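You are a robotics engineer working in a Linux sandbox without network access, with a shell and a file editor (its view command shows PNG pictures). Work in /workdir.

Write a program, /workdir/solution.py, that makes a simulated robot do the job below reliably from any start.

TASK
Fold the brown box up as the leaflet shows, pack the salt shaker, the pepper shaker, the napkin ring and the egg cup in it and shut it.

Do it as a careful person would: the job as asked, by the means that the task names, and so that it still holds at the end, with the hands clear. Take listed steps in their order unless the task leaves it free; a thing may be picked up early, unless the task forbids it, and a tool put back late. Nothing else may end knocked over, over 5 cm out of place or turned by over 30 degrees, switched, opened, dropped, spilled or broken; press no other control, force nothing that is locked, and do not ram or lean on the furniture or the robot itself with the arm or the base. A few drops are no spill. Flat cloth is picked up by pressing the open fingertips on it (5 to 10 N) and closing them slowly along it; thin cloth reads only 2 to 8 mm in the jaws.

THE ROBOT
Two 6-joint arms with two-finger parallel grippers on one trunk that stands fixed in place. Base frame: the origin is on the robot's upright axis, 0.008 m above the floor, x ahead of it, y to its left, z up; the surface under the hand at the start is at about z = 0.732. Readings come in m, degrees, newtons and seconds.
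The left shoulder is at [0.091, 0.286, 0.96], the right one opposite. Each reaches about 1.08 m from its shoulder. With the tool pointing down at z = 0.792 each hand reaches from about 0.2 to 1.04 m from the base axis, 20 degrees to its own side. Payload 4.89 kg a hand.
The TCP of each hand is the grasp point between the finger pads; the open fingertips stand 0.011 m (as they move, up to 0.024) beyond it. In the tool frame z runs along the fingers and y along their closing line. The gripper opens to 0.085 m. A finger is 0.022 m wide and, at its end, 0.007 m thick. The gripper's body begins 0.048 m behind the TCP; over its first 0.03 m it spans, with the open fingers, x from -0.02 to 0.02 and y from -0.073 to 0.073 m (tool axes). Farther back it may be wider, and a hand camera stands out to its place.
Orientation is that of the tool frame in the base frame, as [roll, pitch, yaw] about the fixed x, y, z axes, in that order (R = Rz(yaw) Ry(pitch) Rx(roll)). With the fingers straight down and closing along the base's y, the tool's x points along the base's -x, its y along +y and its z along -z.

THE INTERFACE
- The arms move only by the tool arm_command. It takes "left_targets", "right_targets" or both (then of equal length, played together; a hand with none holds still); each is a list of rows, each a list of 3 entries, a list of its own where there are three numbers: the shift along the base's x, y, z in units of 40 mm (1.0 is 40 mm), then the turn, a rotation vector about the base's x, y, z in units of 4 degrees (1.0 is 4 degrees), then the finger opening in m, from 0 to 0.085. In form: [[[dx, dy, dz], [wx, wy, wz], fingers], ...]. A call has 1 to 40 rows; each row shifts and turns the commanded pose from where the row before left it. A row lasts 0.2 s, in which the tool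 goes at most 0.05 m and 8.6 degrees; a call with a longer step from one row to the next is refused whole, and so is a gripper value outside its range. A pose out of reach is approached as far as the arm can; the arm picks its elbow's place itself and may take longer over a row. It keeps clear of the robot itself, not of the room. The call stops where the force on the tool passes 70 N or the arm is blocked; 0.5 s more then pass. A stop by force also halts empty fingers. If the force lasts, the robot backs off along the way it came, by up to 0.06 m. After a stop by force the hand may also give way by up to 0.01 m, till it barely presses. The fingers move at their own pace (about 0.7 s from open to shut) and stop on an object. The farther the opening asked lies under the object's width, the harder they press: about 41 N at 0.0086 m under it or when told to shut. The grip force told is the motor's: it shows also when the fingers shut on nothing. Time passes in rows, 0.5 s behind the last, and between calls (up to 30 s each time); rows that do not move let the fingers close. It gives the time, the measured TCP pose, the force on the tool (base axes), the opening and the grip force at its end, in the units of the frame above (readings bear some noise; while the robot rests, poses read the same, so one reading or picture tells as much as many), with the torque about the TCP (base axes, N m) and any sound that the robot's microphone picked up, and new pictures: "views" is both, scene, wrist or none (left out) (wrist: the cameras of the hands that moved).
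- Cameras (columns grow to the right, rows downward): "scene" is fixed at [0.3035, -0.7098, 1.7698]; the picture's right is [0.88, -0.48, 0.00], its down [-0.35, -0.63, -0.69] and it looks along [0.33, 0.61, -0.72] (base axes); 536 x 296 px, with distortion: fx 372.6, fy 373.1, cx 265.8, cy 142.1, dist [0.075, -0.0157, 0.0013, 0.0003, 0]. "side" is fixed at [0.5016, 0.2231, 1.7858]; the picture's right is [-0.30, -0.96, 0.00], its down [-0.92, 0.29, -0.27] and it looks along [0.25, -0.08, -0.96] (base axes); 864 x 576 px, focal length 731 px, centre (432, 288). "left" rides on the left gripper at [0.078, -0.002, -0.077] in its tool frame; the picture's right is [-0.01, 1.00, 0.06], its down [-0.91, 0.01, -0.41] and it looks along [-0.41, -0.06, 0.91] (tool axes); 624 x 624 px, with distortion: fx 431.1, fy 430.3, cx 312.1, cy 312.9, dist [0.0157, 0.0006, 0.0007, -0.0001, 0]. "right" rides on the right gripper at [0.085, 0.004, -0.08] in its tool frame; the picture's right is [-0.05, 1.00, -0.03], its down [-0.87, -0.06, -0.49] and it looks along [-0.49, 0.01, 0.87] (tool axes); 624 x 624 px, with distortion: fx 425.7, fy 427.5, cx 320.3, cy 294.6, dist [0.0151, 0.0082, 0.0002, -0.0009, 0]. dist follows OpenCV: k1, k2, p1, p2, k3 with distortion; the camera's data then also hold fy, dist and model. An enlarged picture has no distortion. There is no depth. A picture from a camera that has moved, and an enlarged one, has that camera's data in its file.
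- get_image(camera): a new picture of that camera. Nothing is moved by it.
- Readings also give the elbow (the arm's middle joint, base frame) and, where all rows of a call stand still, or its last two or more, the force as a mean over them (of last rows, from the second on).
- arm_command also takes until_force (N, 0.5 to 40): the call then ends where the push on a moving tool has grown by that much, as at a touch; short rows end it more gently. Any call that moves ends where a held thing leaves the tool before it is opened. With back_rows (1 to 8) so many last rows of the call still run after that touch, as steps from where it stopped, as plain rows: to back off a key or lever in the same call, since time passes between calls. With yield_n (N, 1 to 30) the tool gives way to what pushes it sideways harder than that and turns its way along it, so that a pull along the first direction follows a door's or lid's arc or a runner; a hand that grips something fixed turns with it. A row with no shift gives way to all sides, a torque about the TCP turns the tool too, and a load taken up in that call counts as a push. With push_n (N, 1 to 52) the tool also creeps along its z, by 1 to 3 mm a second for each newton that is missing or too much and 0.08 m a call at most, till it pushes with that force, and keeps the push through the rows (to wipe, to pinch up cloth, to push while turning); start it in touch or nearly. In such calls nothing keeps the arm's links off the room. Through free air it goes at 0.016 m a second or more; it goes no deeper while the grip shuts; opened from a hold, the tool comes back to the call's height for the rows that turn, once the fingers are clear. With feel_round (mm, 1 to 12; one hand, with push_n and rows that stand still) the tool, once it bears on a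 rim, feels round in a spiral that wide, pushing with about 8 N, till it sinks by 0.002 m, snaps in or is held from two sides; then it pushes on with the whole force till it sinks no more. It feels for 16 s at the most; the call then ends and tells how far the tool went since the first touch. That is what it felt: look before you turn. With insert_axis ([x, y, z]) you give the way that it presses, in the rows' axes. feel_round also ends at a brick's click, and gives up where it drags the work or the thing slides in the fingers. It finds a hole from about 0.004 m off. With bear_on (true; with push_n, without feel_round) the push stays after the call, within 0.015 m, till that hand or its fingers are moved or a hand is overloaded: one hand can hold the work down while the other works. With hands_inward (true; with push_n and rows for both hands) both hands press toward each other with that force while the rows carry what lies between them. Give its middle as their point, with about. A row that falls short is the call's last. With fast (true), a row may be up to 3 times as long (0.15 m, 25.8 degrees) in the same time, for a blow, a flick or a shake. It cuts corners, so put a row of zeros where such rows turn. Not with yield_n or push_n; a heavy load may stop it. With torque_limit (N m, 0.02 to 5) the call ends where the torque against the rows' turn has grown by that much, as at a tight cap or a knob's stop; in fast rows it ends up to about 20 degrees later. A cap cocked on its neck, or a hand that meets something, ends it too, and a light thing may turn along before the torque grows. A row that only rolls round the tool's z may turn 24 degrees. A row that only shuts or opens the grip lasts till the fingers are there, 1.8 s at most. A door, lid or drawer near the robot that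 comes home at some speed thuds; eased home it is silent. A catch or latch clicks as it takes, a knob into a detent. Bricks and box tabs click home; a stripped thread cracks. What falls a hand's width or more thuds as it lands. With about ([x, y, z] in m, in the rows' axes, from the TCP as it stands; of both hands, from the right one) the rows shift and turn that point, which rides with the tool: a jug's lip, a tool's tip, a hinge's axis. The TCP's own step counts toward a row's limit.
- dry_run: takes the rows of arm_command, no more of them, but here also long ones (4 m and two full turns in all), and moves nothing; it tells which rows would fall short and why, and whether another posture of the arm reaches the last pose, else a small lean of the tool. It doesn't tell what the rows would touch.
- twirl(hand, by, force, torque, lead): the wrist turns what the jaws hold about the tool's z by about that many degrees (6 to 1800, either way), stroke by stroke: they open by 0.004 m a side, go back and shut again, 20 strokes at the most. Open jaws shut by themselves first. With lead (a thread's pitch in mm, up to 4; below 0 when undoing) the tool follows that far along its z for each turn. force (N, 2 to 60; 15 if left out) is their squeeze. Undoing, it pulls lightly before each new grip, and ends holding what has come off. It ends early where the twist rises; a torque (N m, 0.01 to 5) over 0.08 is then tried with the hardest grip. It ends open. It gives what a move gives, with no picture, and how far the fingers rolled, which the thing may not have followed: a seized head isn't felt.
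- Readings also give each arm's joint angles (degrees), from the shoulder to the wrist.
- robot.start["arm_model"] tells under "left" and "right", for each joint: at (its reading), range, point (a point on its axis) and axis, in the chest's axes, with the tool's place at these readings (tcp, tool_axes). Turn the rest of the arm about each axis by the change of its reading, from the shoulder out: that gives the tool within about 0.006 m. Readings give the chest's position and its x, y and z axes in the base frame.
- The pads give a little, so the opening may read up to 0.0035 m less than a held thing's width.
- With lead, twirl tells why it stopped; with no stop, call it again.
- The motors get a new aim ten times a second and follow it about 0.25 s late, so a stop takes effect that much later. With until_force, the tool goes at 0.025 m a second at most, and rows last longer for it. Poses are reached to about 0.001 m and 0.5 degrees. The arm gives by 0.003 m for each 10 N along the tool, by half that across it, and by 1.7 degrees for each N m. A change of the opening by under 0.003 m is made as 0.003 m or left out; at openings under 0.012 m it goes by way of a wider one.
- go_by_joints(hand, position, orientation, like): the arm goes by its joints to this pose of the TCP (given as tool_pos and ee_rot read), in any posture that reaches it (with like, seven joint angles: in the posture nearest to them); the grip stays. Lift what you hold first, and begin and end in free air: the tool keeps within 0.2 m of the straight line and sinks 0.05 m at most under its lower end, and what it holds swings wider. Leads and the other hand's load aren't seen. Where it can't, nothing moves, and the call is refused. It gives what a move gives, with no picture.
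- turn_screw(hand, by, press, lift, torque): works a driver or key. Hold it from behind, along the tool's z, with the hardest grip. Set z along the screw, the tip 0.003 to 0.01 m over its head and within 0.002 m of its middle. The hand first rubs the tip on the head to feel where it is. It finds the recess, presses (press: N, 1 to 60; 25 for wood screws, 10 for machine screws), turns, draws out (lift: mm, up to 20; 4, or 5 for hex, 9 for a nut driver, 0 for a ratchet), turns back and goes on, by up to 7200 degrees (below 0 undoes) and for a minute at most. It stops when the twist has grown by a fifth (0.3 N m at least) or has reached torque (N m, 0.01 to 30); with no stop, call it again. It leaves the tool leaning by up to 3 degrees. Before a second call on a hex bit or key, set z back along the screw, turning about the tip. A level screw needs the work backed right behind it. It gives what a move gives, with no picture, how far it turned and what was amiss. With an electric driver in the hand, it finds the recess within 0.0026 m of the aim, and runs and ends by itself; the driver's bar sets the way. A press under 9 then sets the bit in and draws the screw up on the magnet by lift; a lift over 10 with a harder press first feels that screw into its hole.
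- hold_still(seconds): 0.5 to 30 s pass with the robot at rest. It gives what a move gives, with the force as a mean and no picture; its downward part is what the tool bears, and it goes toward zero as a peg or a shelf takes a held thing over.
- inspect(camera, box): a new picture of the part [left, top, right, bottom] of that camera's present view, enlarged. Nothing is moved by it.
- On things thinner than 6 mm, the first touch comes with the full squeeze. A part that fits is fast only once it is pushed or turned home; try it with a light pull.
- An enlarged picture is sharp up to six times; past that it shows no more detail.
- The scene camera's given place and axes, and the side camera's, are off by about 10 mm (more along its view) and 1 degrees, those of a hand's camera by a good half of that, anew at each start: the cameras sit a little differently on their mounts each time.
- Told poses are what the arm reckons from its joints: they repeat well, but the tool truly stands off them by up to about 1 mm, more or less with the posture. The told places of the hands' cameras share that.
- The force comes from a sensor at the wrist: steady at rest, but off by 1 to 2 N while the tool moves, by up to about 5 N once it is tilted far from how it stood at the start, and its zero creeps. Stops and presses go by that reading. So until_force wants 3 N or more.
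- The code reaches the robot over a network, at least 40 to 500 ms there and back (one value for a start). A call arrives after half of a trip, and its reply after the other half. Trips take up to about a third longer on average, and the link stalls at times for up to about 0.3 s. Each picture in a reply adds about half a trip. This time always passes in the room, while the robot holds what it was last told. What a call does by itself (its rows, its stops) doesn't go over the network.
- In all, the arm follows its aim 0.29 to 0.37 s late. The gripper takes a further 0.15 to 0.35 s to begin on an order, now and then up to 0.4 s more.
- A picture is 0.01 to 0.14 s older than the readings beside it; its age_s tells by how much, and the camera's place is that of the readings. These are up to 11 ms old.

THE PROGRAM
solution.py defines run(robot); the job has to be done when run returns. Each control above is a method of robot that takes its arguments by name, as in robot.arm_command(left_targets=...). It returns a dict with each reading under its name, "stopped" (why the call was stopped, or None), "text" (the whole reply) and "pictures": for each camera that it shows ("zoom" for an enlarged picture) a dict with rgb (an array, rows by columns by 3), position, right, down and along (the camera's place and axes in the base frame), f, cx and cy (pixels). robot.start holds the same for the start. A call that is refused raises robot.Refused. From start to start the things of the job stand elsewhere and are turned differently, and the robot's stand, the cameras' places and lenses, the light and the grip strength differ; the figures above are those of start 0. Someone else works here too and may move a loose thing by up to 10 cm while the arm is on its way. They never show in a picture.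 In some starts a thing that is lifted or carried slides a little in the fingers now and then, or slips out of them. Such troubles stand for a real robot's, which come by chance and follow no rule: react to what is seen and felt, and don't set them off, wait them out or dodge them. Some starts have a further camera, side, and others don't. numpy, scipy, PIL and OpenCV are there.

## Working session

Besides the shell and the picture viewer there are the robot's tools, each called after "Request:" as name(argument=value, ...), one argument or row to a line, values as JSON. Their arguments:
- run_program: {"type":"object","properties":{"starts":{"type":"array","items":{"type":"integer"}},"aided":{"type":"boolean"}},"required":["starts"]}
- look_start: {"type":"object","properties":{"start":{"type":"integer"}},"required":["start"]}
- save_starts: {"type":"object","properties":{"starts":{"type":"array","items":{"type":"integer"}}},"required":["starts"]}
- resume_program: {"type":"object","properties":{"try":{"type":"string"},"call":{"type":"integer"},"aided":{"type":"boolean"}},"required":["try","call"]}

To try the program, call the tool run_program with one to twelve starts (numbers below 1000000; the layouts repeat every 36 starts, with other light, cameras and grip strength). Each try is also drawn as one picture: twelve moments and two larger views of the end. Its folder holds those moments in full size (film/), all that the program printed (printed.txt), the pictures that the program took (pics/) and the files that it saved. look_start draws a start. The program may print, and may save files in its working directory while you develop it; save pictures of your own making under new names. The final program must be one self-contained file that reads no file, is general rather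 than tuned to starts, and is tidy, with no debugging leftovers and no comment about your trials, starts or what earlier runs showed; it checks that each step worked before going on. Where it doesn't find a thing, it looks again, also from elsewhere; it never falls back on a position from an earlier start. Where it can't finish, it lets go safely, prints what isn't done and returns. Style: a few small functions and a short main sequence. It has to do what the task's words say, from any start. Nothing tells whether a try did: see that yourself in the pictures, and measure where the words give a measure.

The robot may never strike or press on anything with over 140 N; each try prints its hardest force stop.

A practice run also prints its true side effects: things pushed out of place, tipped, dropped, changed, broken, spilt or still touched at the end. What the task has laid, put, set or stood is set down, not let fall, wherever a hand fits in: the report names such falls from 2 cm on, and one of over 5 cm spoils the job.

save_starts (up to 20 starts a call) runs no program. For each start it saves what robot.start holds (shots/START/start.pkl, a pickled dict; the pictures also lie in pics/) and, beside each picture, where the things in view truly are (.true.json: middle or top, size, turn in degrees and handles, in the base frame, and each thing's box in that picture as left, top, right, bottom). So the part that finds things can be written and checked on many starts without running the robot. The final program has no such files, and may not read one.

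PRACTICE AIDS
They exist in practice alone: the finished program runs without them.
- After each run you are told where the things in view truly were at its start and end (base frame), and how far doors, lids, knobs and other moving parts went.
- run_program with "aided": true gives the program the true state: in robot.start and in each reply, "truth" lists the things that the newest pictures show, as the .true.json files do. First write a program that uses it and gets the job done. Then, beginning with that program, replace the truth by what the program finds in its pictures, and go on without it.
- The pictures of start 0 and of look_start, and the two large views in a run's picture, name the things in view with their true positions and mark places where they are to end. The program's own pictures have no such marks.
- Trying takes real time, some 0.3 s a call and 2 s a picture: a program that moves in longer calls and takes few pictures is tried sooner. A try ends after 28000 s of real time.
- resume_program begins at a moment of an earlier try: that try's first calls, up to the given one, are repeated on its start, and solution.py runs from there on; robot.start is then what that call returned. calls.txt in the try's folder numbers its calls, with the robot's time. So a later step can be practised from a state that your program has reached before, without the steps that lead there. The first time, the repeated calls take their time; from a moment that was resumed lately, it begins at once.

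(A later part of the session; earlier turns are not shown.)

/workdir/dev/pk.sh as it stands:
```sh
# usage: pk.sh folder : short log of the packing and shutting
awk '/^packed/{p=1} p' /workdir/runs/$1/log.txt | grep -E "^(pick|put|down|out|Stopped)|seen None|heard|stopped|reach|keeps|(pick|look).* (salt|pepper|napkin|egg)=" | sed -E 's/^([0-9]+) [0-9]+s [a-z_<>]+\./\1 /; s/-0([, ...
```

Request:
run_program(
  starts=[0,115,138,113,127,11,22,21,3,8],
  aided=true,
)

```text
start 0: the program ran to its end; ended at 894 s after 399 calls; force stops 0; side effects: none; picture: runs/043_start0/film.png
truly, at the start (base frame, m): brown box middle [0.678, 0.05, 0.733], turned 131.0 degrees; salt shaker middle [0.945, 0.232, 0.752], turned 50.0 degrees; brown box inside top [0.677, 0.049, 0.735], turned 131.0 degrees; pepper shaker middle [1.005, 0.279, 0.752], turned -73.0 degrees; napkin ring middle [0.899, 0.373, 0.746], turned 93.0 degrees; egg cup middle [0.862, 0.454, 0.751], turned 172.0 degrees; brown box lid middle [0.51, -0.094, 0.733], turned to 0.0 degrees (shut 90.0, open 0.0); brown box back wall middle [0.592, -0.024, 0.733], turned to -0.0 degrees (shut 90.0, open 0.0); brown box left lid wing middle [0.577, -0.178, 0.733], turned to 0.0 degrees (shut 90.0, open 0.0); brown box left back ear middle [0.669, -0.113, 0.733], turned to 0.0 degrees (shut 90.0, open 0.0); brown box right lid wing middle [0.437, -0.014, 0.733], turned to 0.0 degrees (shut 90.0, open 0.0); brown box right back ear middle [0.516, 0.067, 0.733], turned to 0.0 degrees (shut 90.0, open 0.0); brown box lid flap middle [0.431, -0.161, 0.733], turned to 0.0 degrees (shut 90.0, open 0.0); brown box left side middle [0.755, -0.04, 0.733], turned to 0.0 degrees (shut 90.0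, open 0.0); brown box right side middle [0.601, 0.14, 0.733], turned to 0.0 degrees (shut 90.0, open 0.0); brown box front wall middle [0.764, 0.124, 0.733], turned to -0.0 degrees (shut 90.0, open 0.0)
truly, at the end (base frame, m): brown box middle [0.566, 0.0, 0.733], turned 87.0 degrees; salt shaker middle [0.588, 0.033, 0.755], turned 41.0 degrees; brown box inside top [0.564, 0.0, 0.735], turned 87.0 degrees; pepper shaker middle [0.527, 0.038, 0.755], turned 31.0 degrees; napkin ring middle [0.587, -0.04, 0.749], turned -87.0 degrees; egg cup middle [0.523, -0.033, 0.754], turned -67.0 degrees; brown box left lid wing middle [0.557, -0.086, 0.766], turned to 94.2 degrees (shut 90.0, open 0.0); brown box right lid wing middle [0.567, 0.085, 0.766], turned to 95.3 degrees (shut 90.0, open 0.0); brown box left side middle [0.56, -0.092, 0.76], turned to 89.3 degrees (shut 90.0, open 0.0); brown box right side middle [0.571, 0.091, 0.76], turned to 90.2 degrees (shut 90.0, open 0.0); brown box right back ear middle [0.486, 0.067, 0.76], turned to 89.5 degrees (shut 90.0, open 0.0); brown box lid middle [0.558, 0.0, 0.786], turned to 92.4 degrees (shut 90.0, open 0.0); brown box left back ear middle [0.479, -0.058, 0.76], turned to 89.7 degrees (shut 90.0, open 0.0); brown box back wall middle [0.478, 0.005, 0.76], turned to 87.6 degrees (shut 90.0, open 0.0); brown box left front ear middle [0.645, -0.068, 0.76], turned to 89.6 degrees (shut 90.0, open 0.0); brown box wall top middle [0.649, -0.005, 0.787], turned to 78.8 degrees (shut 90.0, open 0.0)
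truly, parts that move: brown box lid turns from 90 (shut) to 0 (open) degrees: 0 at the start, -1.8 to 92.4 on the way, 92.4 at the end; brown box back wall turns from 90 (shut) to 0 (open) degrees: -0 at the start, -1.9 to 90.5 on the way, 87.6 at the end; brown box left lid wing turns from 90 (shut) to 0 (open) degrees: 0 at the start, 0 to 159.1 on the way, 94.2 at the end; brown box left back ear turns from 90 (shut) to 0 (open) degrees: 0 at the start, -27.9 to 147 on the way, 89.7 at the end; brown box right lid wing turns from 90 (shut) to 0 (open) degrees: 0 at the start, 0 to 160.3 on the way, 95.3 at the end; brown box right back ear turns from 90 (shut) to 0 (open) degrees: 0 at the start, -31.6 to 146.8 on the way, 89.5 at the end; brown box lid flap turns from 90 (shut) to 0 (open) degrees: 0 at the start, 0 to 100.3 on the way, 87.3 at the end; brown box left side turns from 90 (shut) to 0 (open) degrees: 0 at the start, 0 to 146.8 on the way, 89.3 at the end

start 115: the program ran to its end; ended at 849 s after 399 calls; force stops 0; side effects: none; picture: runs/043_start115/film.png
truly, at the start (base frame, m): brown box middle [0.784, -0.114, 0.741], turned 159.0 degrees; salt shaker middle [0.598, 0.16, 0.758], turned 77.0 degrees; brown box inside top [0.784, -0.115, 0.742], turned 159.0 degrees; pepper shaker middle [0.787, 0.12, 0.758], turned -67.0 degrees; napkin ring middle [0.738, 0.335, 0.753], turned 117.0 degrees; egg cup middle [0.782, 0.286, 0.759], turned 126.0 degrees; brown box right back ear middle [0.634, -0.177, 0.741], turned to 0.0 degrees (shut 90.0, open 0.0); brown box right side middle [0.674, -0.072, 0.741], turned to 0.0 degrees (shut 90.0, open 0.0); brown box back wall middle [0.744, -0.22, 0.741], turned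 to -0.0 degrees (shut 90.0, open 0.0); brown box right lid wing middle [0.604, -0.286, 0.741], turned to 0.0 degrees (shut 90.0, open 0.0); brown box lid middle [0.706, -0.321, 0.741], turned to 0.0 degrees (shut 90.0, open 0.0); brown box right front ear middle [0.714, 0.033, 0.741], turned to -0.0 degrees (shut 90.0, open 0.0); brown box front wall middle [0.824, -0.008, 0.741], turned to -0.0 degrees (shut 90.0, open 0.0); brown box left back ear middle [0.855, -0.261, 0.741], turned to 0.0 degrees (shut 90.0, open 0.0); brown box left side middle [0.895, -0.156, 0.741], turned to 0.0 degrees (shut 90.0, open 0.0); brown box wall top middle [0.835, 0.02, 0.741], turned to -0.0 degrees (shut 90.0, open 0.0)
truly, at the end (base frame, m): brown box middle [0.561, -0.043, 0.741], turned 86.0 degrees; brown box inside top [0.559, -0.043, 0.742], turned 86.0 degrees; pepper shaker middle [0.586, -0.01, 0.761], turned -28.0 degrees; napkin ring middle [0.518, 0.003, 0.756], turned 141.0 degrees; egg cup middle [0.515, -0.076, 0.762], turned -134.0 degrees; brown box left lid wing middle [0.551, -0.128, 0.773], turned to 95.2 degrees (shut 90.0, open 0.0); brown box right lid wing middle [0.563, 0.041, 0.773], turned to 97.3 degrees (shut 90.0, open 0.0); brown box left side middle [0.554, -0.135, 0.767], turned to 89.3 degrees (shut 90.0, open 0.0); brown box right side middle [0.567, 0.048, 0.767], turned to 90.4 degrees (shut 90.0, open 0.0); brown box right back ear middle [0.482, 0.025, 0.767], turned to 89.5 degrees (shut 90.0, open 0.0); brown box lid middle [0.554, -0.043, 0.793], turned to 92.6 degrees (shut 90.0, open 0.0); brown box left back ear middle [0.473, -0.1, 0.768], turned to 89.7 degrees (shut 90.0, open 0.0); brown box back wall middle [0.473, -0.037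, 0.767], turned to 87.7 degrees (shut 90.0, open 0.0); brown box left front ear middle [0.639, -0.112, 0.768], turned to 89.6 degrees (shut 90.0, open 0.0); brown box wall top middle [0.644, -0.05, 0.794], turned to 78.9 degrees (shut 90.0, open 0.0); brown box right front ear middle [0.648, 0.012, 0.767], turned to 89.6 degrees (shut 90.0, open 0.0)
truly, parts that move: brown box right back ear turns from 90 (shut) to 0 (open) degrees: 0 at the start, -42.5 to 146.1 on the way, 89.5 at the end; brown box right side turns from 90 (shut) to 0 (open) degrees: 0 at the start, 0 to 150.2 on the way, 90.4 at the end; brown box back wall turns from 90 (shut) to 0 (open) degrees: -0 at the start, -1.4 to 90.5 on the way, 87.7 at the end; brown box right lid wing turns from 90 (shut) to 0 (open) degrees: 0 at the start, 0 to 163.5 on the way, 97.3 at the end; brown box lid turns from 90 (shut) to 0 (open) degrees: 0 at the start, -1.7 to 92.6 on the way, 92.6 at the end; brown box right front ear turns from 90 (shut) to 0 (open) degrees: -0 at the start, -42.6 to 144.9 on the way, 89.6 at the end; brown box front wall turns from 90 (shut) to 0 (open) degrees: -0 at the start, -0 to 90.6 on the way, 89.6 at the end; brown box left back ear turns from 90 (shut) to 0 (open) degrees: 0 at the start, -36.1 to 147.9 on the way, 89.7 at the end

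start 138: the program ran to its end; ended at 945 s after 419 calls; force stops 0; side effects: none; picture: runs/043_start138/film.png
truly, at the start (base frame, m): brown box middle [0.8, -0.103, 0.74], turned 165.0 degrees; salt shaker middle [0.939, 0.167, 0.76], turned -115.0 degrees; brown box inside top [0.799, -0.105, 0.742], turned 165.0 degrees; pepper shaker middle [0.866, 0.284, 0.76], turned -157.0 degrees; napkin ring middle [1.041, 0.118, 0.753], turned 62.0 degrees; egg cup middle [0.68, 0.21, 0.76], turned -93.0 degrees; brown box right back ear middle [0.657, -0.183, 0.74], turned to 0.0 degrees (shut 90.0, open 0.0); brown box right lid wing middle [0.639, -0.294, 0.74], turned to 0.0 degrees (shut 90.0, open 0.0); brown box back wall middle [0.771, -0.213, 0.74], turned to -0.0 degrees (shut 90.0, open 0.0); brown box right side middle [0.685, -0.074, 0.74], turned to 0.0 degrees (shut 90.0, open 0.0); brown box lid middle [0.744, -0.318, 0.74], turned to 0.0 degrees (shut 90.0, open 0.0); brown box lid flap middle [0.718, -0.418, 0.74], turned to 0.0 degrees (shut 90.0, open 0.0); brown box left lid wing middle [0.847, -0.348, 0.74], turned to 0.0 degrees (shut 90.0, open 0.0); brown box left back ear middle [0.886, -0.242, 0.74], turned to 0.0 degrees (shut 90.0, open 0.0); brown box right front ear middle [0.714, 0.035, 0.74], turned to -0.0 degrees (shut 90.0, open 0.0); brown box left side middle [0.914, -0.133, 0.74], turned to 0.0 degrees (shut 90.0, open 0.0)
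truly, at the end (base frame, m): brown box middle [0.581, -0.033, 0.74], turned 86.0 degrees; salt shaker middle [0.602, -0.069, 0.763], turned -117.0 degrees; brown box inside top [0.58, -0.033, 0.742], turned 86.0 degrees; pepper shaker middle [0.544, 0.006, 0.763], turned -128.0 degrees; napkin ring middle [0.603, 0.002, 0.756], turned 75.0 degrees; egg cup middle [0.537, -0.066, 0.763], turned -64.0 degrees; brown box left lid wing middle [0.571, -0.118, 0.772], turned to 95.9 degrees (shut 90.0, open 0.0); brown box right lid wing middle [0.583, 0.052, 0.772], turned to 96.1 degrees (shut 90.0, open 0.0); brown box left side middle [0.575, -0.125, 0.767], turned to 89.4 degrees (shut 90.0, open 0.0); brown box right side middle [0.588, 0.058, 0.767], turned to 90.3 degrees (shut 90.0, open 0.0); brown box lid middle [0.574, -0.033, 0.792], turned to 93.1 degrees (shut 90.0, open 0.0); brown box right back ear middle [0.502, 0.034, 0.767], turned to 89.5 degrees (shut 90.0, open 0.0); brown box left back ear middle [0.494, -0.09, 0.767], turned to 89.7 degrees (shut 90.0, open 0.0); brown box wall top middle [0.665, -0.039, 0.794], turned to 78.6 degrees (shut 90.0, open 0.0); brown box left front ear middle [0.66, -0.101, 0.767], turned to 89.6 degrees (shut 90.0, open 0.0); brown box back wall middle [0.494, -0.027, 0.767], turned to 87.7 degrees (shut 90.0, open 0.0)
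truly, parts that move: brown box right back ear turns from 90 (shut) to 0 (open) degrees: 0 at the start, -32.6 to 146.3 on the way, 89.5 at the end; brown box right lid wing turns from 90 (shut) to 0 (open) degrees: 0 at the start, 0 to 161.3 on the way, 96.1 at the end; brown box back wall turns from 90 (shut) to 0 (open) degrees: -0 at the start, -1.4 to 90.5 on the way, 87.7 at the end; brown box right side turns from 90 (shut) to 0 (open) degrees: 0 at the start, 0 to 147.9 on the way, 90.3 at the end; brown box lid turns from 90 (shut) to 0 (open) degrees: 0 at the start, -1.8 to 93.1 on the way, 93.1 at the end; brown box lid flap turns from 90 (shut) to 0 (open) degrees: 0 at the start, 0 to 100.3 on the way, 86.7 at the end; brown box left lid wing turns from 90 (shut) to 0 (open) degrees: 0 at the start, 0 to 161 on the way, 95.9 at the end; brown box left back ear turns from 90 (shut) to 0 (open) degrees: 0 at the start, -42.5 to 145.9 on the way, 89.7 at the end

start 113: the program ran to its end; ended at 967 s after 398 calls; force stops 0; side effects: none; picture: runs/043_start113/film.png
truly, at the start (base frame, m): brown box middle [0.648, 0.269, 0.746], turned 170.0 degrees; salt shaker middle [0.802, 0.488, 0.763], turned -60.0 degrees; brown box inside top [0.648, 0.268, 0.747], turned 170.0 degrees; pepper shaker middle [0.702, 0.61, 0.763], turned 131.0 degrees; napkin ring middle [0.701, 0.508, 0.758], turned -49.0 degrees; egg cup middle [0.537, 0.498, 0.763], turned 115.0 degrees; brown box right lid wing middle [0.505, 0.065, 0.746], turned to 0.0 degrees (shut 90.0, open 0.0); brown box lid middle [0.612, 0.051, 0.746], turned to 0.0 degrees (shut 90.0, open 0.0); brown box back wall middle [0.63, 0.158, 0.746], turned to -0.0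 degrees (shut 90.0, open 0.0); brown box lid flap middle [0.595, -0.051, 0.746], turned to 0.0 degrees (shut 90.0, open 0.0); brown box right back ear middle [0.513, 0.178, 0.746], turned to 0.0 degrees (shut 90.0, open 0.0); brown box left lid wing middle [0.717, 0.03, 0.746], turned to 0.0 degrees (shut 90.0, open 0.0); brown box right front ear middle [0.551, 0.4, 0.746], turned to -0.0 degrees (shut 90.0, open 0.0); brown box left back ear middle [0.746, 0.139, 0.746], turned to 0.0 degrees (shut 90.0, open 0.0); brown box right side middle [0.532, 0.289, 0.746], turned to 0.0 degrees (shut 90.0, open 0.0); brown box left side middle [0.765, 0.25, 0.746], turned to 0.0 degrees (shut 90.0, open 0.0)
truly, at the end (base frame, m): brown box middle [0.564, 0.004, 0.746], turned 91.0 degrees; salt shaker middle [0.586, -0.031, 0.766], turned -100.0 degrees; brown box inside top [0.562, 0.004, 0.747], turned 91.0 degrees; pepper shaker middle [0.584, 0.038, 0.766], turned 106.0 degrees; napkin ring middle [0.523, -0.031, 0.761], turned -78.0 degrees; egg cup middle [0.524, 0.039, 0.766], turned 84.0 degrees; brown box right lid wing middle [0.558, 0.089, 0.777], turned to 95.6 degrees (shut 90.0, open 0.0); brown box left lid wing middle [0.561, -0.081, 0.777], turned to 95.7 degrees (shut 90.0, open 0.0); brown box right side middle [0.562, 0.096, 0.773], turned to 90.1 degrees (shut 90.0, open 0.0); brown box left side middle [0.565, -0.088, 0.773], turned to 89.4 degrees (shut 90.0, open 0.0); brown box lid middle [0.557, 0.004, 0.798], turned to 93.0 degrees (shut 90.0, open 0.0); brown box left back ear middle [0.482, -0.06, 0.773], turned to 89.6 degrees (shut 90.0, open 0.0); brown box right back ear middle [0.479, 0.065, 0.772], turned to 89.5 degrees (shut 90.0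, open 0.0); brown box back wall middle [0.476, 0.003, 0.773], turned to 87.7 degrees (shut 90.0, open 0.0); brown box wall top middle [0.647, 0.006, 0.8], turned to 79.3 degrees (shut 90.0, open 0.0); brown box right front ear middle [0.646, 0.068, 0.772], turned to 89.6 degrees (shut 90.0, open 0.0)
truly, parts that move: brown box right lid wing turns from 90 (shut) to 0 (open) degrees: 0 at the start, 0 to 160.5 on the way, 95.6 at the end; brown box lid turns from 90 (shut) to 0 (open) degrees: 0 at the start, -1.8 to 93 on the way, 93 at the end; brown box back wall turns from 90 (shut) to 0 (open) degrees: -0 at the start, -0.7 to 90.5 on the way, 87.7 at the end; brown box lid flap turns from 90 (shut) to 0 (open) degrees: 0 at the start, 0 to 101.6 on the way, 86.8 at the end; brown box right back ear turns from 90 (shut) to 0 (open) degrees: 0 at the start, -37.6 to 146 on the way, 89.5 at the end; brown box left lid wing turns from 90 (shut) to 0 (open) degrees: 0 at the start, 0 to 160.9 on the way, 95.7 at the end; brown box right front ear turns from 90 (shut) to 0 (open) degrees: -0 at the start, -37.7 to 142.7 on the way, 89.6 at the end; brown box left back ear turns from 90 (shut) to 0 (open) degrees: 0 at the start, -40 to 147.2 on the way, 89.6 at the end

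start 127: the program ran to its end; ended at 917 s after 388 calls; force stops 0; side effects: none; picture: runs/043_start127/film.png
truly, at the start (base frame, m): brown box middle [0.599, -0.004, 0.74], turned 143.0 degrees; salt shaker middle [0.892, 0.31, 0.757], turned -21.0 degrees; brown box inside top [0.598, -0.005, 0.741], turned 143.0 degrees; pepper shaker middle [0.777, 0.231, 0.757], turned 156.0 degrees; napkin ring middle [0.745, 0.431, 0.752], turned 55.0 degrees; egg cup middle [0.638, 0.286, 0.758], turned 11.0 degrees; brown box back wall middle [0.531, -0.094, 0.74], turned to -0.0 degrees (shut 90.0, open 0.0); brown box left back ear middle [0.626, -0.164, 0.74], turned to 0.0 degrees (shut 90.0, open 0.0); brown box left side middle [0.694, -0.074, 0.74], turned to 0.0 degrees (shut 90.0, open 0.0); brown box left lid wing middle [0.551, -0.248, 0.74], turned to 0.0 degrees (shut 90.0, open 0.0); brown box lid middle [0.467, -0.181, 0.74], turned to 0.0 degrees (shut 90.0, open 0.0); brown box right back ear middle [0.437, -0.023, 0.74], turned to 0.0 degrees (shut 90.0, open 0.0); brown box right front ear middle [0.572, 0.157, 0.74], turned to -0.0 degrees (shut 90.0, open 0.0); brown box right side middle [0.504, 0.067, 0.74], turned to 0.0 degrees (shut 90.0, open 0.0); brown box right lid wing middle [0.378, -0.12, 0.74], turned to 0.0 degrees (shut 90.0, open 0.0); brown box left front ear middle [0.761, 0.016, 0.74], turned to -0.0 degrees (shut 90.0, open 0.0)
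truly, at the end (base frame, m): brown box middle [0.569, 0.003, 0.74], turned 88.0 degrees; salt shaker middle [0.592, 0.036, 0.76], turned -45.0 degrees; brown box inside top [0.568, 0.003, 0.741], turned 88.0 degrees; pepper shaker middle [0.591, -0.033, 0.76], turned -164.0 degrees; napkin ring middle [0.531, 0.039, 0.755], turned 84.0 degrees; egg cup middle [0.528, -0.032, 0.761], turned 11.0 degrees; brown box left lid wing middle [0.563, -0.082, 0.772], turned to 95.7 degrees (shut 90.0, open 0.0); brown box right lid wing middle [0.568, 0.088, 0.772], turned to 95.6 degrees (shut 90.0, open 0.0); brown box left side middle [0.567, -0.089, 0.766], turned to 89.3 degrees (shut 90.0, open 0.0); brown box right side middle [0.572, 0.094, 0.766], turned to 90.2 degrees (shut 90.0, open 0.0); brown box right back ear middle [0.488, 0.067, 0.766], turned to 89.5 degrees (shut 90.0, open 0.0); brown box lid middle [0.562, 0.003, 0.792], turned to 92.6 degrees (shut 90.0, open 0.0); brown box left back ear middle [0.484, -0.057, 0.767], turned to 89.7 degrees (shut 90.0, open 0.0); brown box back wall middle [0.482, 0.005, 0.766], turned to 87.6 degrees (shut 90.0, open 0.0); brown box left front ear middle [0.651, -0.062, 0.767], turned to 89.6 degrees (shut 90.0, open 0.0); brown box wall top middle [0.653, 0.0, 0.793], turned to 79.1 degrees (shut 90.0, open 0.0)
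truly, parts that move: brown box back wall turns from 90 (shut) to 0 (open) degrees: -0 at the start, -1.4 to 90.5 on the way, 87.6 at the end; brown box left back ear turns from 90 (shut) to 0 (open) degrees: 0 at the start, -31.6 to 147.2 on the way, 89.7 at the end; brown box left side turns from 90 (shut) to 0 (open) degrees: 0 at the start, 0 to 147.7 on the way, 89.3 at the end; brown box left lid wing turns from 90 (shut) to 0 (open) degrees: 0 at the start, 0 to 161.4 on the way, 95.7 at the end; brown box lid turns from 90 (shut) to 0 (open) degrees: 0 at the start, -1.7 to 92.6 on the way, 92.6 at the end; brown box right back ear turns from 90 (shut) to 0 (open) degrees: 0 at the start, -41.3 to 146.3 on the way, 89.5 at the end; brown box right front ear turns from 90 (shut) to 0 (open) degrees: -0 at the start, -41.4 to 143.2 on the way, 89.6 at the end; brown box right side turns from 90 (shut) to 0 (open) degrees: 0 at the start, 0 to 149.9 on the way, 90.2 at the end

start 11: the program ran to its end; ended at 786 s after 373 calls; force stops 0; side effects: order box lid is still touched; picture: runs/043_start11/film.png
truly, at the start (base frame, m): brown box middle [0.562, 0.27, 0.734], turned 114.0 degrees; salt shaker middle [0.685, 0.624, 0.752], turned 135.0 degrees; brown box inside top [0.56, 0.269, 0.736], turned 114.0 degrees; pepper shaker middle [0.437, 0.553, 0.752], turned 100.0 degrees; napkin ring middle [0.62, 0.567, 0.747], turned 159.0 degrees; egg cup middle [0.765, 0.496, 0.753], turned 72.0 degrees; brown box right side middle [0.513, 0.377, 0.734], turned to 0.0 degrees (shut 90.0, open 0.0); brown box right front ear middle [0.616, 0.424, 0.734], turned to -0.0 degrees (shut 90.0, open 0.0); brown box left back ear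 middle [0.508, 0.116, 0.734], turned to 0.0 degrees (shut 90.0, open 0.0); brown box left lid wing middle [0.401, 0.079, 0.734], turned to 0.0 degrees (shut 90.0, open 0.0); brown box right back ear middle [0.41, 0.331, 0.734], turned to 0.0 degrees (shut 90.0, open 0.0); brown box back wall middle [0.458, 0.223, 0.734], turned to -0.0 degrees (shut 90.0, open 0.0); brown box lid middle [0.36, 0.179, 0.734], turned to 0.0 degrees (shut 90.0, open 0.0); brown box left side middle [0.61, 0.162, 0.734], turned to -0.0 degrees (shut 90.0, open 0.0); brown box lid flap middle [0.266, 0.136, 0.734], turned to -0.0 degrees (shut 90.0, open 0.0); brown box front wall middle [0.665, 0.316, 0.734], turned to -0.0 degrees (shut 90.0, open 0.0)
truly, at the end (base frame, m): brown box middle [0.562, 0.013, 0.734], turned 97.0 degrees; salt shaker middle [0.589, -0.018, 0.755], turned 91.0 degrees; brown box inside top [0.56, 0.013, 0.736], turned 97.0 degrees; pepper shaker middle [0.58, 0.051, 0.755], turned 60.0 degrees; napkin ring middle [0.529, -0.025, 0.75], turned -165.0 degrees; egg cup middle [0.52, 0.043, 0.756], turned 72.0 degrees; brown box lid flap middle [0.384, -0.007, 0.943], turned to 58.2 degrees (shut 90.0, open 0.0); brown box lid middle [0.41, -0.004, 0.852], turned to 4.6 degrees (shut 90.0, open 0.0); brown box wall top middle [0.645, 0.023, 0.788], turned to 78.2 degrees (shut 90.0, open 0.0); brown box left lid wing middle [0.436, -0.087, 0.864], turned to 96.4 degrees (shut 90.0, open 0.0); brown box right lid wing middle [0.417, 0.082, 0.864], turned to 96.6 degrees (shut 90.0, open 0.0); brown box inner wall middle [0.641, 0.023, 0.763], turned to 100.8 degrees (shut 90.0, open 0.0); brown box front wall middle [0.648, 0.023, 0.761], turned to 89.6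 degrees (shut 90.0, open 0.0); brown box left front ear middle [0.652, -0.039, 0.761], turned to 89.6 degrees (shut 90.0, open 0.0); brown box right front ear middle [0.637, 0.085, 0.761], turned to 89.6 degrees (shut 90.0, open 0.0); brown box back wall middle [0.461, 0.002, 0.757], turned to 57.8 degrees (shut 90.0, open 0.0)
truly, parts that move: brown box right side turns from 90 (shut) to 0 (open) degrees: 0 at the start, 0 to 149.3 on the way, 89.9 at the end; brown box right front ear turns from 90 (shut) to 0 (open) degrees: -0 at the start, -38.8 to 143.7 on the way, 89.6 at the end; brown box left back ear turns from 90 (shut) to 0 (open) degrees: 0 at the start, -29.7 to 145.9 on the way, 85.6 at the end; brown box left lid wing turns from 90 (shut) to 0 (open) degrees: 0 at the start, 0 to 161.3 on the way, 96.4 at the end; brown box right back ear turns from 90 (shut) to 0 (open) degrees: 0 at the start, -38.8 to 146.6 on the way, 86.2 at the end; brown box back wall turns from 90 (shut) to 0 (open) degrees: -0 at the start, -0.9 to 79 on the way, 57.8 at the end; brown box lid turns from 90 (shut) to 0 (open) degrees: 0 at the start, -2.1 to 4.6 on the way, 4.6 at the end; brown box left side turns from 90 (shut) to 0 (open) degrees: -0 at the start, -0 to 147.3 on the way, 88.7 at the end

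start 22: the program ran to its end; ended at 871 s after 398 calls; force stops 0; side effects: none; picture: runs/043_start22/film.png
truly, at the start (base frame, m): brown box middle [0.591, 0.281, 0.744], turned 157.0 degrees; salt shaker middle [0.444, 0.62, 0.762], turned -40.0 degrees; brown box inside top [0.59, 0.279, 0.746], turned 157.0 degrees; pepper shaker middle [0.503, 0.52, 0.762], turned 110.0 degrees; napkin ring middle [0.66, 0.536, 0.758], turned -9.0 degrees; egg cup middle [0.748, 0.545, 0.763], turned -6.0 degrees; brown box lid middle [0.503, 0.078, 0.744], turned to 0.0 degrees (shut 90.0, open 0.0); brown box right lid wing middle [0.403, 0.117, 0.744], turned to 0.0 degrees (shut 90.0, open 0.0); brown box lid flap middle [0.462, -0.017, 0.744], turned to 0.0 degrees (shut 90.0, open 0.0); brown box back wall middle [0.546, 0.177, 0.744], turned to -0.0 degrees (shut 90.0, open 0.0); brown box left lid wing middle [0.6, 0.032, 0.744], turned to 0.0 degrees (shut 90.0, open 0.0); brown box right back ear middle [0.438, 0.224, 0.744], turned to 0.0 degrees (shut 90.0, open 0.0); brown box left back ear middle [0.655, 0.131, 0.744], turned to 0.0 degrees (shut 90.0, open 0.0); brown box right side middle [0.483, 0.328, 0.744], turned to 0.0 degrees (shut 90.0, open 0.0); brown box left side middle [0.699, 0.234, 0.744], turned to 0.0 degrees (shut 90.0, open 0.0); brown box right front ear middle [0.528, 0.431, 0.744], turned to -0.0 degrees (shut 90.0, open 0.0)
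truly, at the end (base frame, m): brown box middle [0.55, 0.028, 0.744], turned 95.0 degrees; salt shaker middle [0.574, -0.005, 0.765], turned -79.0 degrees; pepper shaker middle [0.569, 0.065, 0.765], turned 70.0 degrees; napkin ring middle [0.513, -0.012, 0.761], turned 31.0 degrees; egg cup middle [0.508, 0.058, 0.766], turned -6.0 degrees; brown box right lid wing middle [0.539, 0.112, 0.775], turned to 95.8 degrees (shut 90.0, open 0.0); brown box left lid wing middle [0.553, -0.057, 0.775], turned to 96.5 degrees (shut 90.0, open 0.0); brown box right side middle [0.542, 0.119, 0.771], turned to 90.1 degrees (shut 90.0, open 0.0); brown box left side middle [0.558, -0.064, 0.771], turned to 89.5 degrees (shut 90.0, open 0.0); brown box left back ear middle [0.472, -0.042, 0.771], turned to 89.7 degrees (shut 90.0, open 0.0); brown box lid middle [0.543, 0.027, 0.795], turned to 93.7 degrees (shut 90.0, open 0.0); brown box right back ear middle [0.462, 0.083, 0.771], turned to 89.5 degrees (shut 90.0, open 0.0); brown box wall top middle [0.633, 0.035, 0.798], turned to 79.4 degrees (shut 90.0, open 0.0); brown box right front ear middle [0.628, 0.097, 0.771], turned to 89.6 degrees (shut 90.0, open 0.0); brown box back wall middle [0.463, 0.02, 0.771], turned to 87.7 degrees (shut 90.0, open 0.0); brown box left front ear middle [0.639, -0.027, 0.771], turned to 89.6 degrees (shut 90.0, open 0.0)
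truly, parts that move: brown box lid turns from 90 (shut) to 0 (open) degrees: 0 at the start, -1.9 to 93.7 on the way, 93.7 at the end; brown box right lid wing turns from 90 (shut) to 0 (open) degrees: 0 at the start, 0 to 160.6 on the way, 95.8 at the end; brown box lid flap turns from 90 (shut) to 0 (open) degrees: 0 at the start, 0 to 102.2 on the way, 86.1 at the end; brown box back wall turns from 90 (shut) to 0 (open) degrees: -0 at the start, -1.2 to 90.5 on the way, 87.7 at the end; brown box left lid wing turns from 90 (shut) to 0 (open) degrees: 0 at the start, 0 to 162 on the way, 96.5 at the end; brown box right back ear turns from 90 (shut) to 0 (open) degrees: 0 at the start, -28.1 to 147 on the way, 89.5 at the end; brown box left back ear turns from 90 (shut) to 0 (open) degrees: 0 at the start, -39.7 to 145.1 on the way, 89.7 at the end; brown box right side turns from 90 (shut) to 0 (open) degrees: 0 at the start, 0 to 146.9 on the way, 90.1 at the end

start 21: the program ran to its end; ended at 918 s after 407 calls; force stops 0; side effects: none; picture: runs/043_start21/film.png
truly, at the start (base frame, m): brown box middle [0.599, 0.188, 0.734], turned -128.0 degrees; salt shaker middle [0.623, 0.464, 0.754], turned 22.0 degrees; brown box inside top [0.6, 0.187, 0.736], turned -128.0 degrees; pepper shaker middle [0.912, 0.434, 0.754], turned -87.0 degrees; napkin ring middle [0.761, 0.539, 0.747], turned 179.0 degrees; egg cup middle [0.769, 0.467, 0.752], turned 148.0 degrees; brown box right back ear middle [0.614, 0.026, 0.734], turned to 0.0 degrees (shut 90.0, open 0.0); brown box right side middle [0.526, 0.095, 0.734], turned to 0.0 degrees (shut 90.0, open 0.0); brown box right lid wing middle [0.709, -0.036, 0.734], turned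 to 0.0 degrees (shut 90.0, open 0.0); brown box back wall middle [0.688, 0.118, 0.734], turned to -0.0 degrees (shut 90.0, open 0.0); brown box right front ear middle [0.438, 0.165, 0.734], turned to -0.0 degrees (shut 90.0, open 0.0); brown box inner wall middle [0.464, 0.295, 0.734], turned to -0.0 degrees (shut 90.0, open 0.0); brown box lid middle [0.773, 0.051, 0.734], turned to 0.0 degrees (shut 90.0, open 0.0); brown box wall top middle [0.487, 0.277, 0.734], turned to -0.0 degrees (shut 90.0, open 0.0); brown box front wall middle [0.51, 0.258, 0.734], turned to -0.0 degrees (shut 90.0, open 0.0); brown box left front ear middle [0.584, 0.35, 0.734], turned to -0.0 degrees (shut 90.0, open 0.0)
truly, at the end (base frame, m): brown box middle [0.567, 0.004, 0.734], turned 95.0 degrees; salt shaker middle [0.585, 0.04, 0.757], turned 40.0 degrees; brown box inside top [0.565, 0.004, 0.736], turned 95.0 degrees; pepper shaker middle [0.591, -0.03, 0.757], turned -57.0 degrees; napkin ring middle [0.525, 0.037, 0.75], turned -152.0 degrees; egg cup middle [0.533, -0.036, 0.755], turned 164.0 degrees; brown box right lid wing middle [0.556, 0.088, 0.767], turned to 95.6 degrees (shut 90.0, open 0.0); brown box left lid wing middle [0.571, -0.082, 0.767], turned to 93.7 degrees (shut 90.0, open 0.0); brown box right side middle [0.559, 0.095, 0.761], turned to 90.3 degrees (shut 90.0, open 0.0); brown box left side middle [0.575, -0.088, 0.761], turned to 89.3 degrees (shut 90.0, open 0.0); brown box lid middle [0.56, 0.003, 0.787], turned to 92.2 degrees (shut 90.0, open 0.0); brown box left back ear middle [0.49, -0.066, 0.761], turned to 89.7 degrees (shut 90.0, open 0.0); brown box right back ear middle [0.478, 0.058, 0.761], turned to 89.5 degrees (shut 90.0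, open 0.0); brown box wall top middle [0.65, 0.011, 0.788], turned to 78.7 degrees (shut 90.0, open 0.0); brown box right front ear middle [0.645, 0.073, 0.761], turned to 89.6 degrees (shut 90.0, open 0.0); brown box back wall middle [0.48, -0.004, 0.761], turned to 87.6 degrees (shut 90.0, open 0.0)
truly, parts that move: brown box right back ear turns from 90 (shut) to 0 (open) degrees: 0 at the start, -32.6 to 148.2 on the way, 89.5 at the end; brown box right side turns from 90 (shut) to 0 (open) degrees: 0 at the start, 0 to 147.9 on the way, 90.3 at the end; brown box right lid wing turns from 90 (shut) to 0 (open) degrees: 0 at the start, 0 to 160.9 on the way, 95.6 at the end; brown box back wall turns from 90 (shut) to 0 (open) degrees: -0 at the start, -1 to 90.5 on the way, 87.6 at the end; brown box right front ear turns from 90 (shut) to 0 (open) degrees: -0 at the start, -32.6 to 144.4 on the way, 89.6 at the end; brown box inner wall turns from 90 (shut) to 0 (open) degrees: -0 at the start, -0 to 122.9 on the way, 100.4 at the end; brown box lid turns from 90 (shut) to 0 (open) degrees: 0 at the start, -2 to 92.2 on the way, 92.2 at the end; brown box wall top turns from 90 (shut) to 0 (open) degrees: -0 at the start, -0.1 to 80.2 on the way, 78.7 at the end

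start 3: the program ran to its end; ended at 816 s after 400 calls; force stops 0; side effects: none; picture: runs/043_start3/film.png
truly, at the start (base frame, m): brown box middle [0.624, 0.024, 0.748], turned 130.0 degrees; salt shaker middle [0.733, 0.345, 0.765], turned -14.0 degrees; brown box inside top [0.623, 0.023, 0.749], turned 130.0 degrees; pepper shaker middle [0.852, 0.4, 0.765], turned -165.0 degrees; napkin ring middle [0.844, 0.276, 0.761], turned -54.0 degrees; egg cup middle [0.727, 0.28, 0.766], turned 86.0 degrees; brown box left back ear middle [0.614, -0.139, 0.748], turned to 0.0 degrees (shut 90.0, open 0.0); brown box left side middle [0.7, -0.066, 0.748], turned to 0.0 degrees (shut 90.0, open 0.0); brown box back wall middle [0.537, -0.049, 0.748], turned to -0.0 degrees (shut 90.0, open 0.0); brown box left lid wing middle [0.521, -0.203, 0.748], turned to 0.0 degrees (shut 90.0, open 0.0); brown box left front ear middle [0.786, 0.006, 0.748], turned to -0.0 degrees (shut 90.0, open 0.0); brown box lid middle [0.455, -0.118, 0.748], turned to 0.0 degrees (shut 90.0, open 0.0); brown box front wall middle [0.711, 0.097, 0.748], turned to -0.0 degrees (shut 90.0, open 0.0); brown box wall top middle [0.734, 0.116, 0.748], turned to -0.0 degrees (shut 90.0, open 0.0); brown box right back ear middle [0.462, 0.042, 0.748], turned to 0.0 degrees (shut 90.0, open 0.0); brown box inner wall middle [0.756, 0.135, 0.748], turned to -0.0 degrees (shut 90.0, open 0.0)
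truly, at the end (base frame, m): brown box middle [0.57, 0.004, 0.748], turned 90.0 degrees; salt shaker middle [0.593, -0.028, 0.768], turned -15.0 degrees; brown box inside top [0.568, 0.004, 0.749], turned 90.0 degrees; pepper shaker middle [0.592, 0.038, 0.768], turned -176.0 degrees; napkin ring middle [0.532, -0.031, 0.764], turned -54.0 degrees; egg cup middle [0.531, 0.039, 0.769], turned 85.0 degrees; brown box left lid wing middle [0.566, -0.081, 0.779], turned to 96.5 degrees (shut 90.0, open 0.0); brown box right lid wing middle [0.565, 0.089, 0.779], turned to 95.7 degrees (shut 90.0, open 0.0); brown box left side middle [0.57, -0.088, 0.775], turned to 89.5 degrees (shut 90.0, open 0.0); brown box right side middle [0.569, 0.096, 0.775], turned to 90.0 degrees (shut 90.0, open 0.0); brown box left back ear middle [0.487, -0.059, 0.775], turned to 89.6 degrees (shut 90.0, open 0.0); brown box lid middle [0.563, 0.004, 0.799], turned to 93.4 degrees (shut 90.0, open 0.0); brown box right back ear middle [0.486, 0.066, 0.775], turned to 89.5 degrees (shut 90.0, open 0.0); brown box back wall middle [0.482, 0.003, 0.775], turned to 87.7 degrees (shut 90.0, open 0.0); brown box wall top middle [0.653, 0.005, 0.802], turned to 78.7 degrees (shut 90.0, open 0.0); brown box right front ear middle [0.653, 0.067, 0.775], turned to 89.6 degrees (shut 90.0, open 0.0)
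truly, parts that move: brown box left back ear turns from 90 (shut) to 0 (open) degrees: 0 at the start, -42.8 to 146.5 on the way, 89.6 at the end; brown box left side turns from 90 (shut) to 0 (open) degrees: 0 at the start, 0 to 150.3 on the way, 89.5 at the end; brown box back wall turns from 90 (shut) to 0 (open) degrees: -0 at the start, -0.7 to 90.5 on the way, 87.7 at the end; brown box left lid wing turns from 90 (shut) to 0 (open) degrees: 0 at the start, 0 to 162 on the way, 96.5 at the end; brown box left front ear turns from 90 (shut) to 0 (open) degrees: -0 at the start, -42.9 to 142.3 on the way, 89.6 at the end; brown box lid turns from 90 (shut) to 0 (open) degrees: 0 at the start, -1.6 to 93.4 on the way, 93.4 at the end; brown box front wall turns from 90 (shut) to 0 (open) degrees: -0 at the start, -0 to 90.7 on the way, 89.6 at the end; brown box wall top turns from 90 (shut) to 0 (open) degrees: -0 at the start, -0 to 80.4 on the way, 78.7 at the end

start 8: the program ran to its end; ended at 830 s after 397 calls; force stops 0; side effects: none; picture: runs/043_start8/film.png
truly, at the start (base frame, m): brown box middle [0.562, 0.126, 0.743], turned 151.0 degrees; salt shaker middle [0.778, 0.335, 0.762], turned 127.0 degrees; brown box inside top [0.561, 0.124, 0.744], turned 151.0 degrees; pepper shaker middle [0.919, 0.282, 0.762], turned -101.0 degrees; napkin ring middle [0.883, 0.217, 0.755], turned 162.0 degrees; egg cup middle [0.833, 0.306, 0.76], turned 5.0 degrees; brown box right front ear middle [0.513, 0.281, 0.743], turned to -0.0 degrees (shut 90.0, open 0.0); brown box left back ear middle [0.61, -0.03, 0.743], turned to 0.0 degrees (shut 90.0, open 0.0); brown box back wall middle [0.507, 0.027, 0.743], turned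 to -0.0 degrees (shut 90.0, open 0.0); brown box right side middle [0.459, 0.183, 0.743], turned to 0.0 degrees (shut 90.0, open 0.0); brown box left lid wing middle [0.547, -0.123, 0.743], turned to 0.0 degrees (shut 90.0, open 0.0); brown box lid middle [0.455, -0.068, 0.743], turned to 0.0 degrees (shut 90.0, open 0.0); brown box left side middle [0.665, 0.068, 0.743], turned to 0.0 degrees (shut 90.0, open 0.0); brown box wall top middle [0.631, 0.251, 0.743], turned to -0.0 degrees (shut 90.0, open 0.0); brown box front wall middle [0.617, 0.225, 0.743], turned to -0.0 degrees (shut 90.0, open 0.0); brown box inner wall middle [0.646, 0.277, 0.743], turned to -0.0 degrees (shut 90.0, open 0.0)
truly, at the end (base frame, m): brown box middle [0.567, -0.002, 0.743], turned 85.0 degrees; salt shaker middle [0.593, 0.033, 0.765], turned 138.0 degrees; brown box inside top [0.565, -0.002, 0.744], turned 85.0 degrees; pepper shaker middle [0.587, -0.038, 0.765], turned -157.0 degrees; napkin ring middle [0.533, 0.038, 0.758], turned -168.0 degrees; egg cup middle [0.528, -0.032, 0.763], turned 6.0 degrees; brown box left lid wing middle [0.555, -0.086, 0.774], turned to 96.1 degrees (shut 90.0, open 0.0); brown box right lid wing middle [0.57, 0.083, 0.774], turned to 95.8 degrees (shut 90.0, open 0.0); brown box left side middle [0.559, -0.093, 0.769], turned to 89.4 degrees (shut 90.0, open 0.0); brown box right side middle [0.575, 0.089, 0.769], turned to 90.4 degrees (shut 90.0, open 0.0); brown box right back ear middle [0.489, 0.067, 0.769], turned to 89.5 degrees (shut 90.0, open 0.0); brown box lid middle [0.56, -0.001, 0.795], turned to 92.9 degrees (shut 90.0, open 0.0); brown box left back ear middle [0.478, -0.057, 0.77], turned to 89.5 degrees (shut 90.0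, open 0.0); brown box left front ear middle [0.644, -0.072, 0.77], turned to 89.6 degrees (shut 90.0, open 0.0); brown box wall top middle [0.65, -0.009, 0.796], turned to 79.3 degrees (shut 90.0, open 0.0); brown box back wall middle [0.479, 0.006, 0.769], turned to 87.7 degrees (shut 90.0, open 0.0)
truly, parts that move: brown box right front ear turns from 90 (shut) to 0 (open) degrees: -0 at the start, -35.5 to 143.7 on the way, 89.6 at the end; brown box left back ear turns from 90 (shut) to 0 (open) degrees: 0 at the start, -39.2 to 147.5 on the way, 89.5 at the end; brown box back wall turns from 90 (shut) to 0 (open) degrees: -0 at the start, -0.9 to 90.5 on the way, 87.7 at the end; brown box right side turns from 90 (shut) to 0 (open) degrees: 0 at the start, 0 to 148.6 on the way, 90.4 at the end; brown box left lid wing turns from 90 (shut) to 0 (open) degrees: 0 at the start, 0 to 161.4 on the way, 96.1 at the end; brown box lid turns from 90 (shut) to 0 (open) degrees: 0 at the start, -2 to 92.9 on the way, 92.9 at the end; brown box left side turns from 90 (shut) to 0 (open) degrees: 0 at the start, 0 to 149.4 on the way, 89.4 at the end; brown box wall top turns from 90 (shut) to 0 (open) degrees: -0 at the start, -0.1 to 81 on the way, 79.3 at the end
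```

```bash
cd /workdir; grep Stopped runs/043*/log.txt; tail -40 runs/043_start11/log.txt | cut -c1-220; sh dev/pk.sh 043_start115; grep -o "salt=[-0-9,]*" runs/043_start115/log.txt | tail -2
```

```text
runs/043_start11/log.txt:Stopped: a hand does not reach where it has to go. Not done: shutting the box.
seen [765.  496.2 732.4]
353 744s pack.pick l 766,496,752.5 w62 F1,-1,-0 
354 746s pick.set_gap l 766,496,754.1 w40 F1,-1,-0 egg=764,496,754,67,0 
put [-38.   35.    3.2] (180, 0) 5.975
355 754s pack.put l 526,44,836.5 w40 F1,-0,-0 egg=524,43,837,72,1 
356 0s put.look 
357 0s put.look 
358 760s pack.put l 526,43,755.5 w40 F1,-1,1 egg=524,43,756,72,0 touch
down [ 2.4 -0.5 -0. ]
359 761s put.set_gap l 526,44,754.0 w49 F1,-1,0 
360 763s put.lift l 525,44,842.3 w49 F1,-1,-1 
361 764s pack.put l 525,44,892.5 w49 F0,-1,-1 
362 766s pack l 549,162,913.0 w62 F0,-1,-0 
363 769s find_box.look_down l 530,138,992.4 w85 F1,-1,-1 r 531,-120,992.7 w85 F0,-2,1 
364 0s look_down.look 
365 0s look_down.look 
tray [566.   14.1 732.4] 6.69712546257118
packed [array([ 25. , -36.6]), array([23.3, 32.1]), array([-37.1, -33.3]), array([-38.3,  33.8])]
366 773s shut.close_lid l 240,-24,950.4 w0 F1,-2,-0 r 679,28,841.7 w0 F1,-1,1 
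367 775s shut.close_lid r 666,26,765.8 w0 F1,-1,1 
368 776s shut.close_lid l 240,-24,770.6 w0 F-0,-1,1 brown=569,14,734,97,0 salt=595,-17,755,90,0 pepper=586,51,755,61,0 napkin=535,-24,750,-165,0 egg=526,43,756,72,0 lf=64 l=-2 
369 779s shut.close_lid l 361,-10,894.3 w0 F-1,-2,-0 wt=78 lf=58 l=4 left hand out of reach, approached as far as the arm can: row 11 (row 11: the arm would meet the other arm; sh 
 File "/workdir/dev/sol.py", line 1148, in shut
    close_lid(rig, scene.box)
    ~~~~~~~~~^^^^^^^^^^^^^^^^
  File "/workdir/dev/sol.py", line 1122, in close_lid
    left.go(back.pose(205, 38, 22, 0), *[sweep_pose(back, angle) for angle in np.linspace(20, 132, 22)], step=20)
    ~~~~~~~^^^^^^^^^^^^^^^^^^^^^^^^^^^^^^^^^^^^^^^^^^^^^^^^^^^^^^^^^^^^^^^^^^^^^^^^^^^^^^^^^^^^^^^^^^^^^^^^^^^^^^
  File "/workdir/dev/sol.py", line 165, in go
    return self.rig.move({self: poses}, **options)
           ~~~~~~~~~~~~~^^^^^^^^^^^^^^^^^^^^^^^^^^
  File "/workdir/dev/sol.py", line 119, in move
    raise Failed("a hand does not reach where it has to go")
sol.Failed: a hand does not reach where it has to go

Stopped: a hand does not reach where it has to go. Not done: shutting the box.
370 781s give_up.set_gap l 362,-10,894.1 w12 F-0,-2,0 
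371 782s give_up l 362,-10,894.1 w12 F-1,-2,0 left hand out of reach, approached as far as the arm can: row 1 (row 1: the arm would meet the other arm; shor 
372 784s give_up.set_gap r 666,26,765.6 w12 F1,-1,1 brown=562,13,734,97,0 salt=589,-18,755,91,0 pepper=580,51,755,60,0 napkin=529,-25,750,-165,0 egg=520,43,756,72,0 
373 786s give_up r 665,26,876.4 w12 F1,-1,1 bw=58 
pick salt shaker [598. 157.6 738.5] 180 0 15.0
put [ 22. -35. 3.2] (220, 0) 5.8
down [-0.7 0.2 -0.1]
pick pepper shaker [785.2 118.8 738.5] 180 0 15.0
330 set_gap l 786,120,755.6 w40 pepper=787,120,760,-67,0 
put [22. 35. 3.2] (220, 0) 5.8
down [ 0.8 -0.8 -0. ]
pick napkin ring [736.9 331.1 738.5] 130 45 0.8
put [-47. 45.5 3.2] (150, 45) -0.3
down [ 1.3 -1.9 -0.3]
pick egg cup [780.3 283.3 738.5] 90 15 10.3
put [-38. -35. 3.2] (190, 15) 5.5
down [ 0.2 -0.6 -3.5]
out [(0.0), (0.0)]
salt=576,-79,761,116,0
salt=578,-78,761,116,0
```

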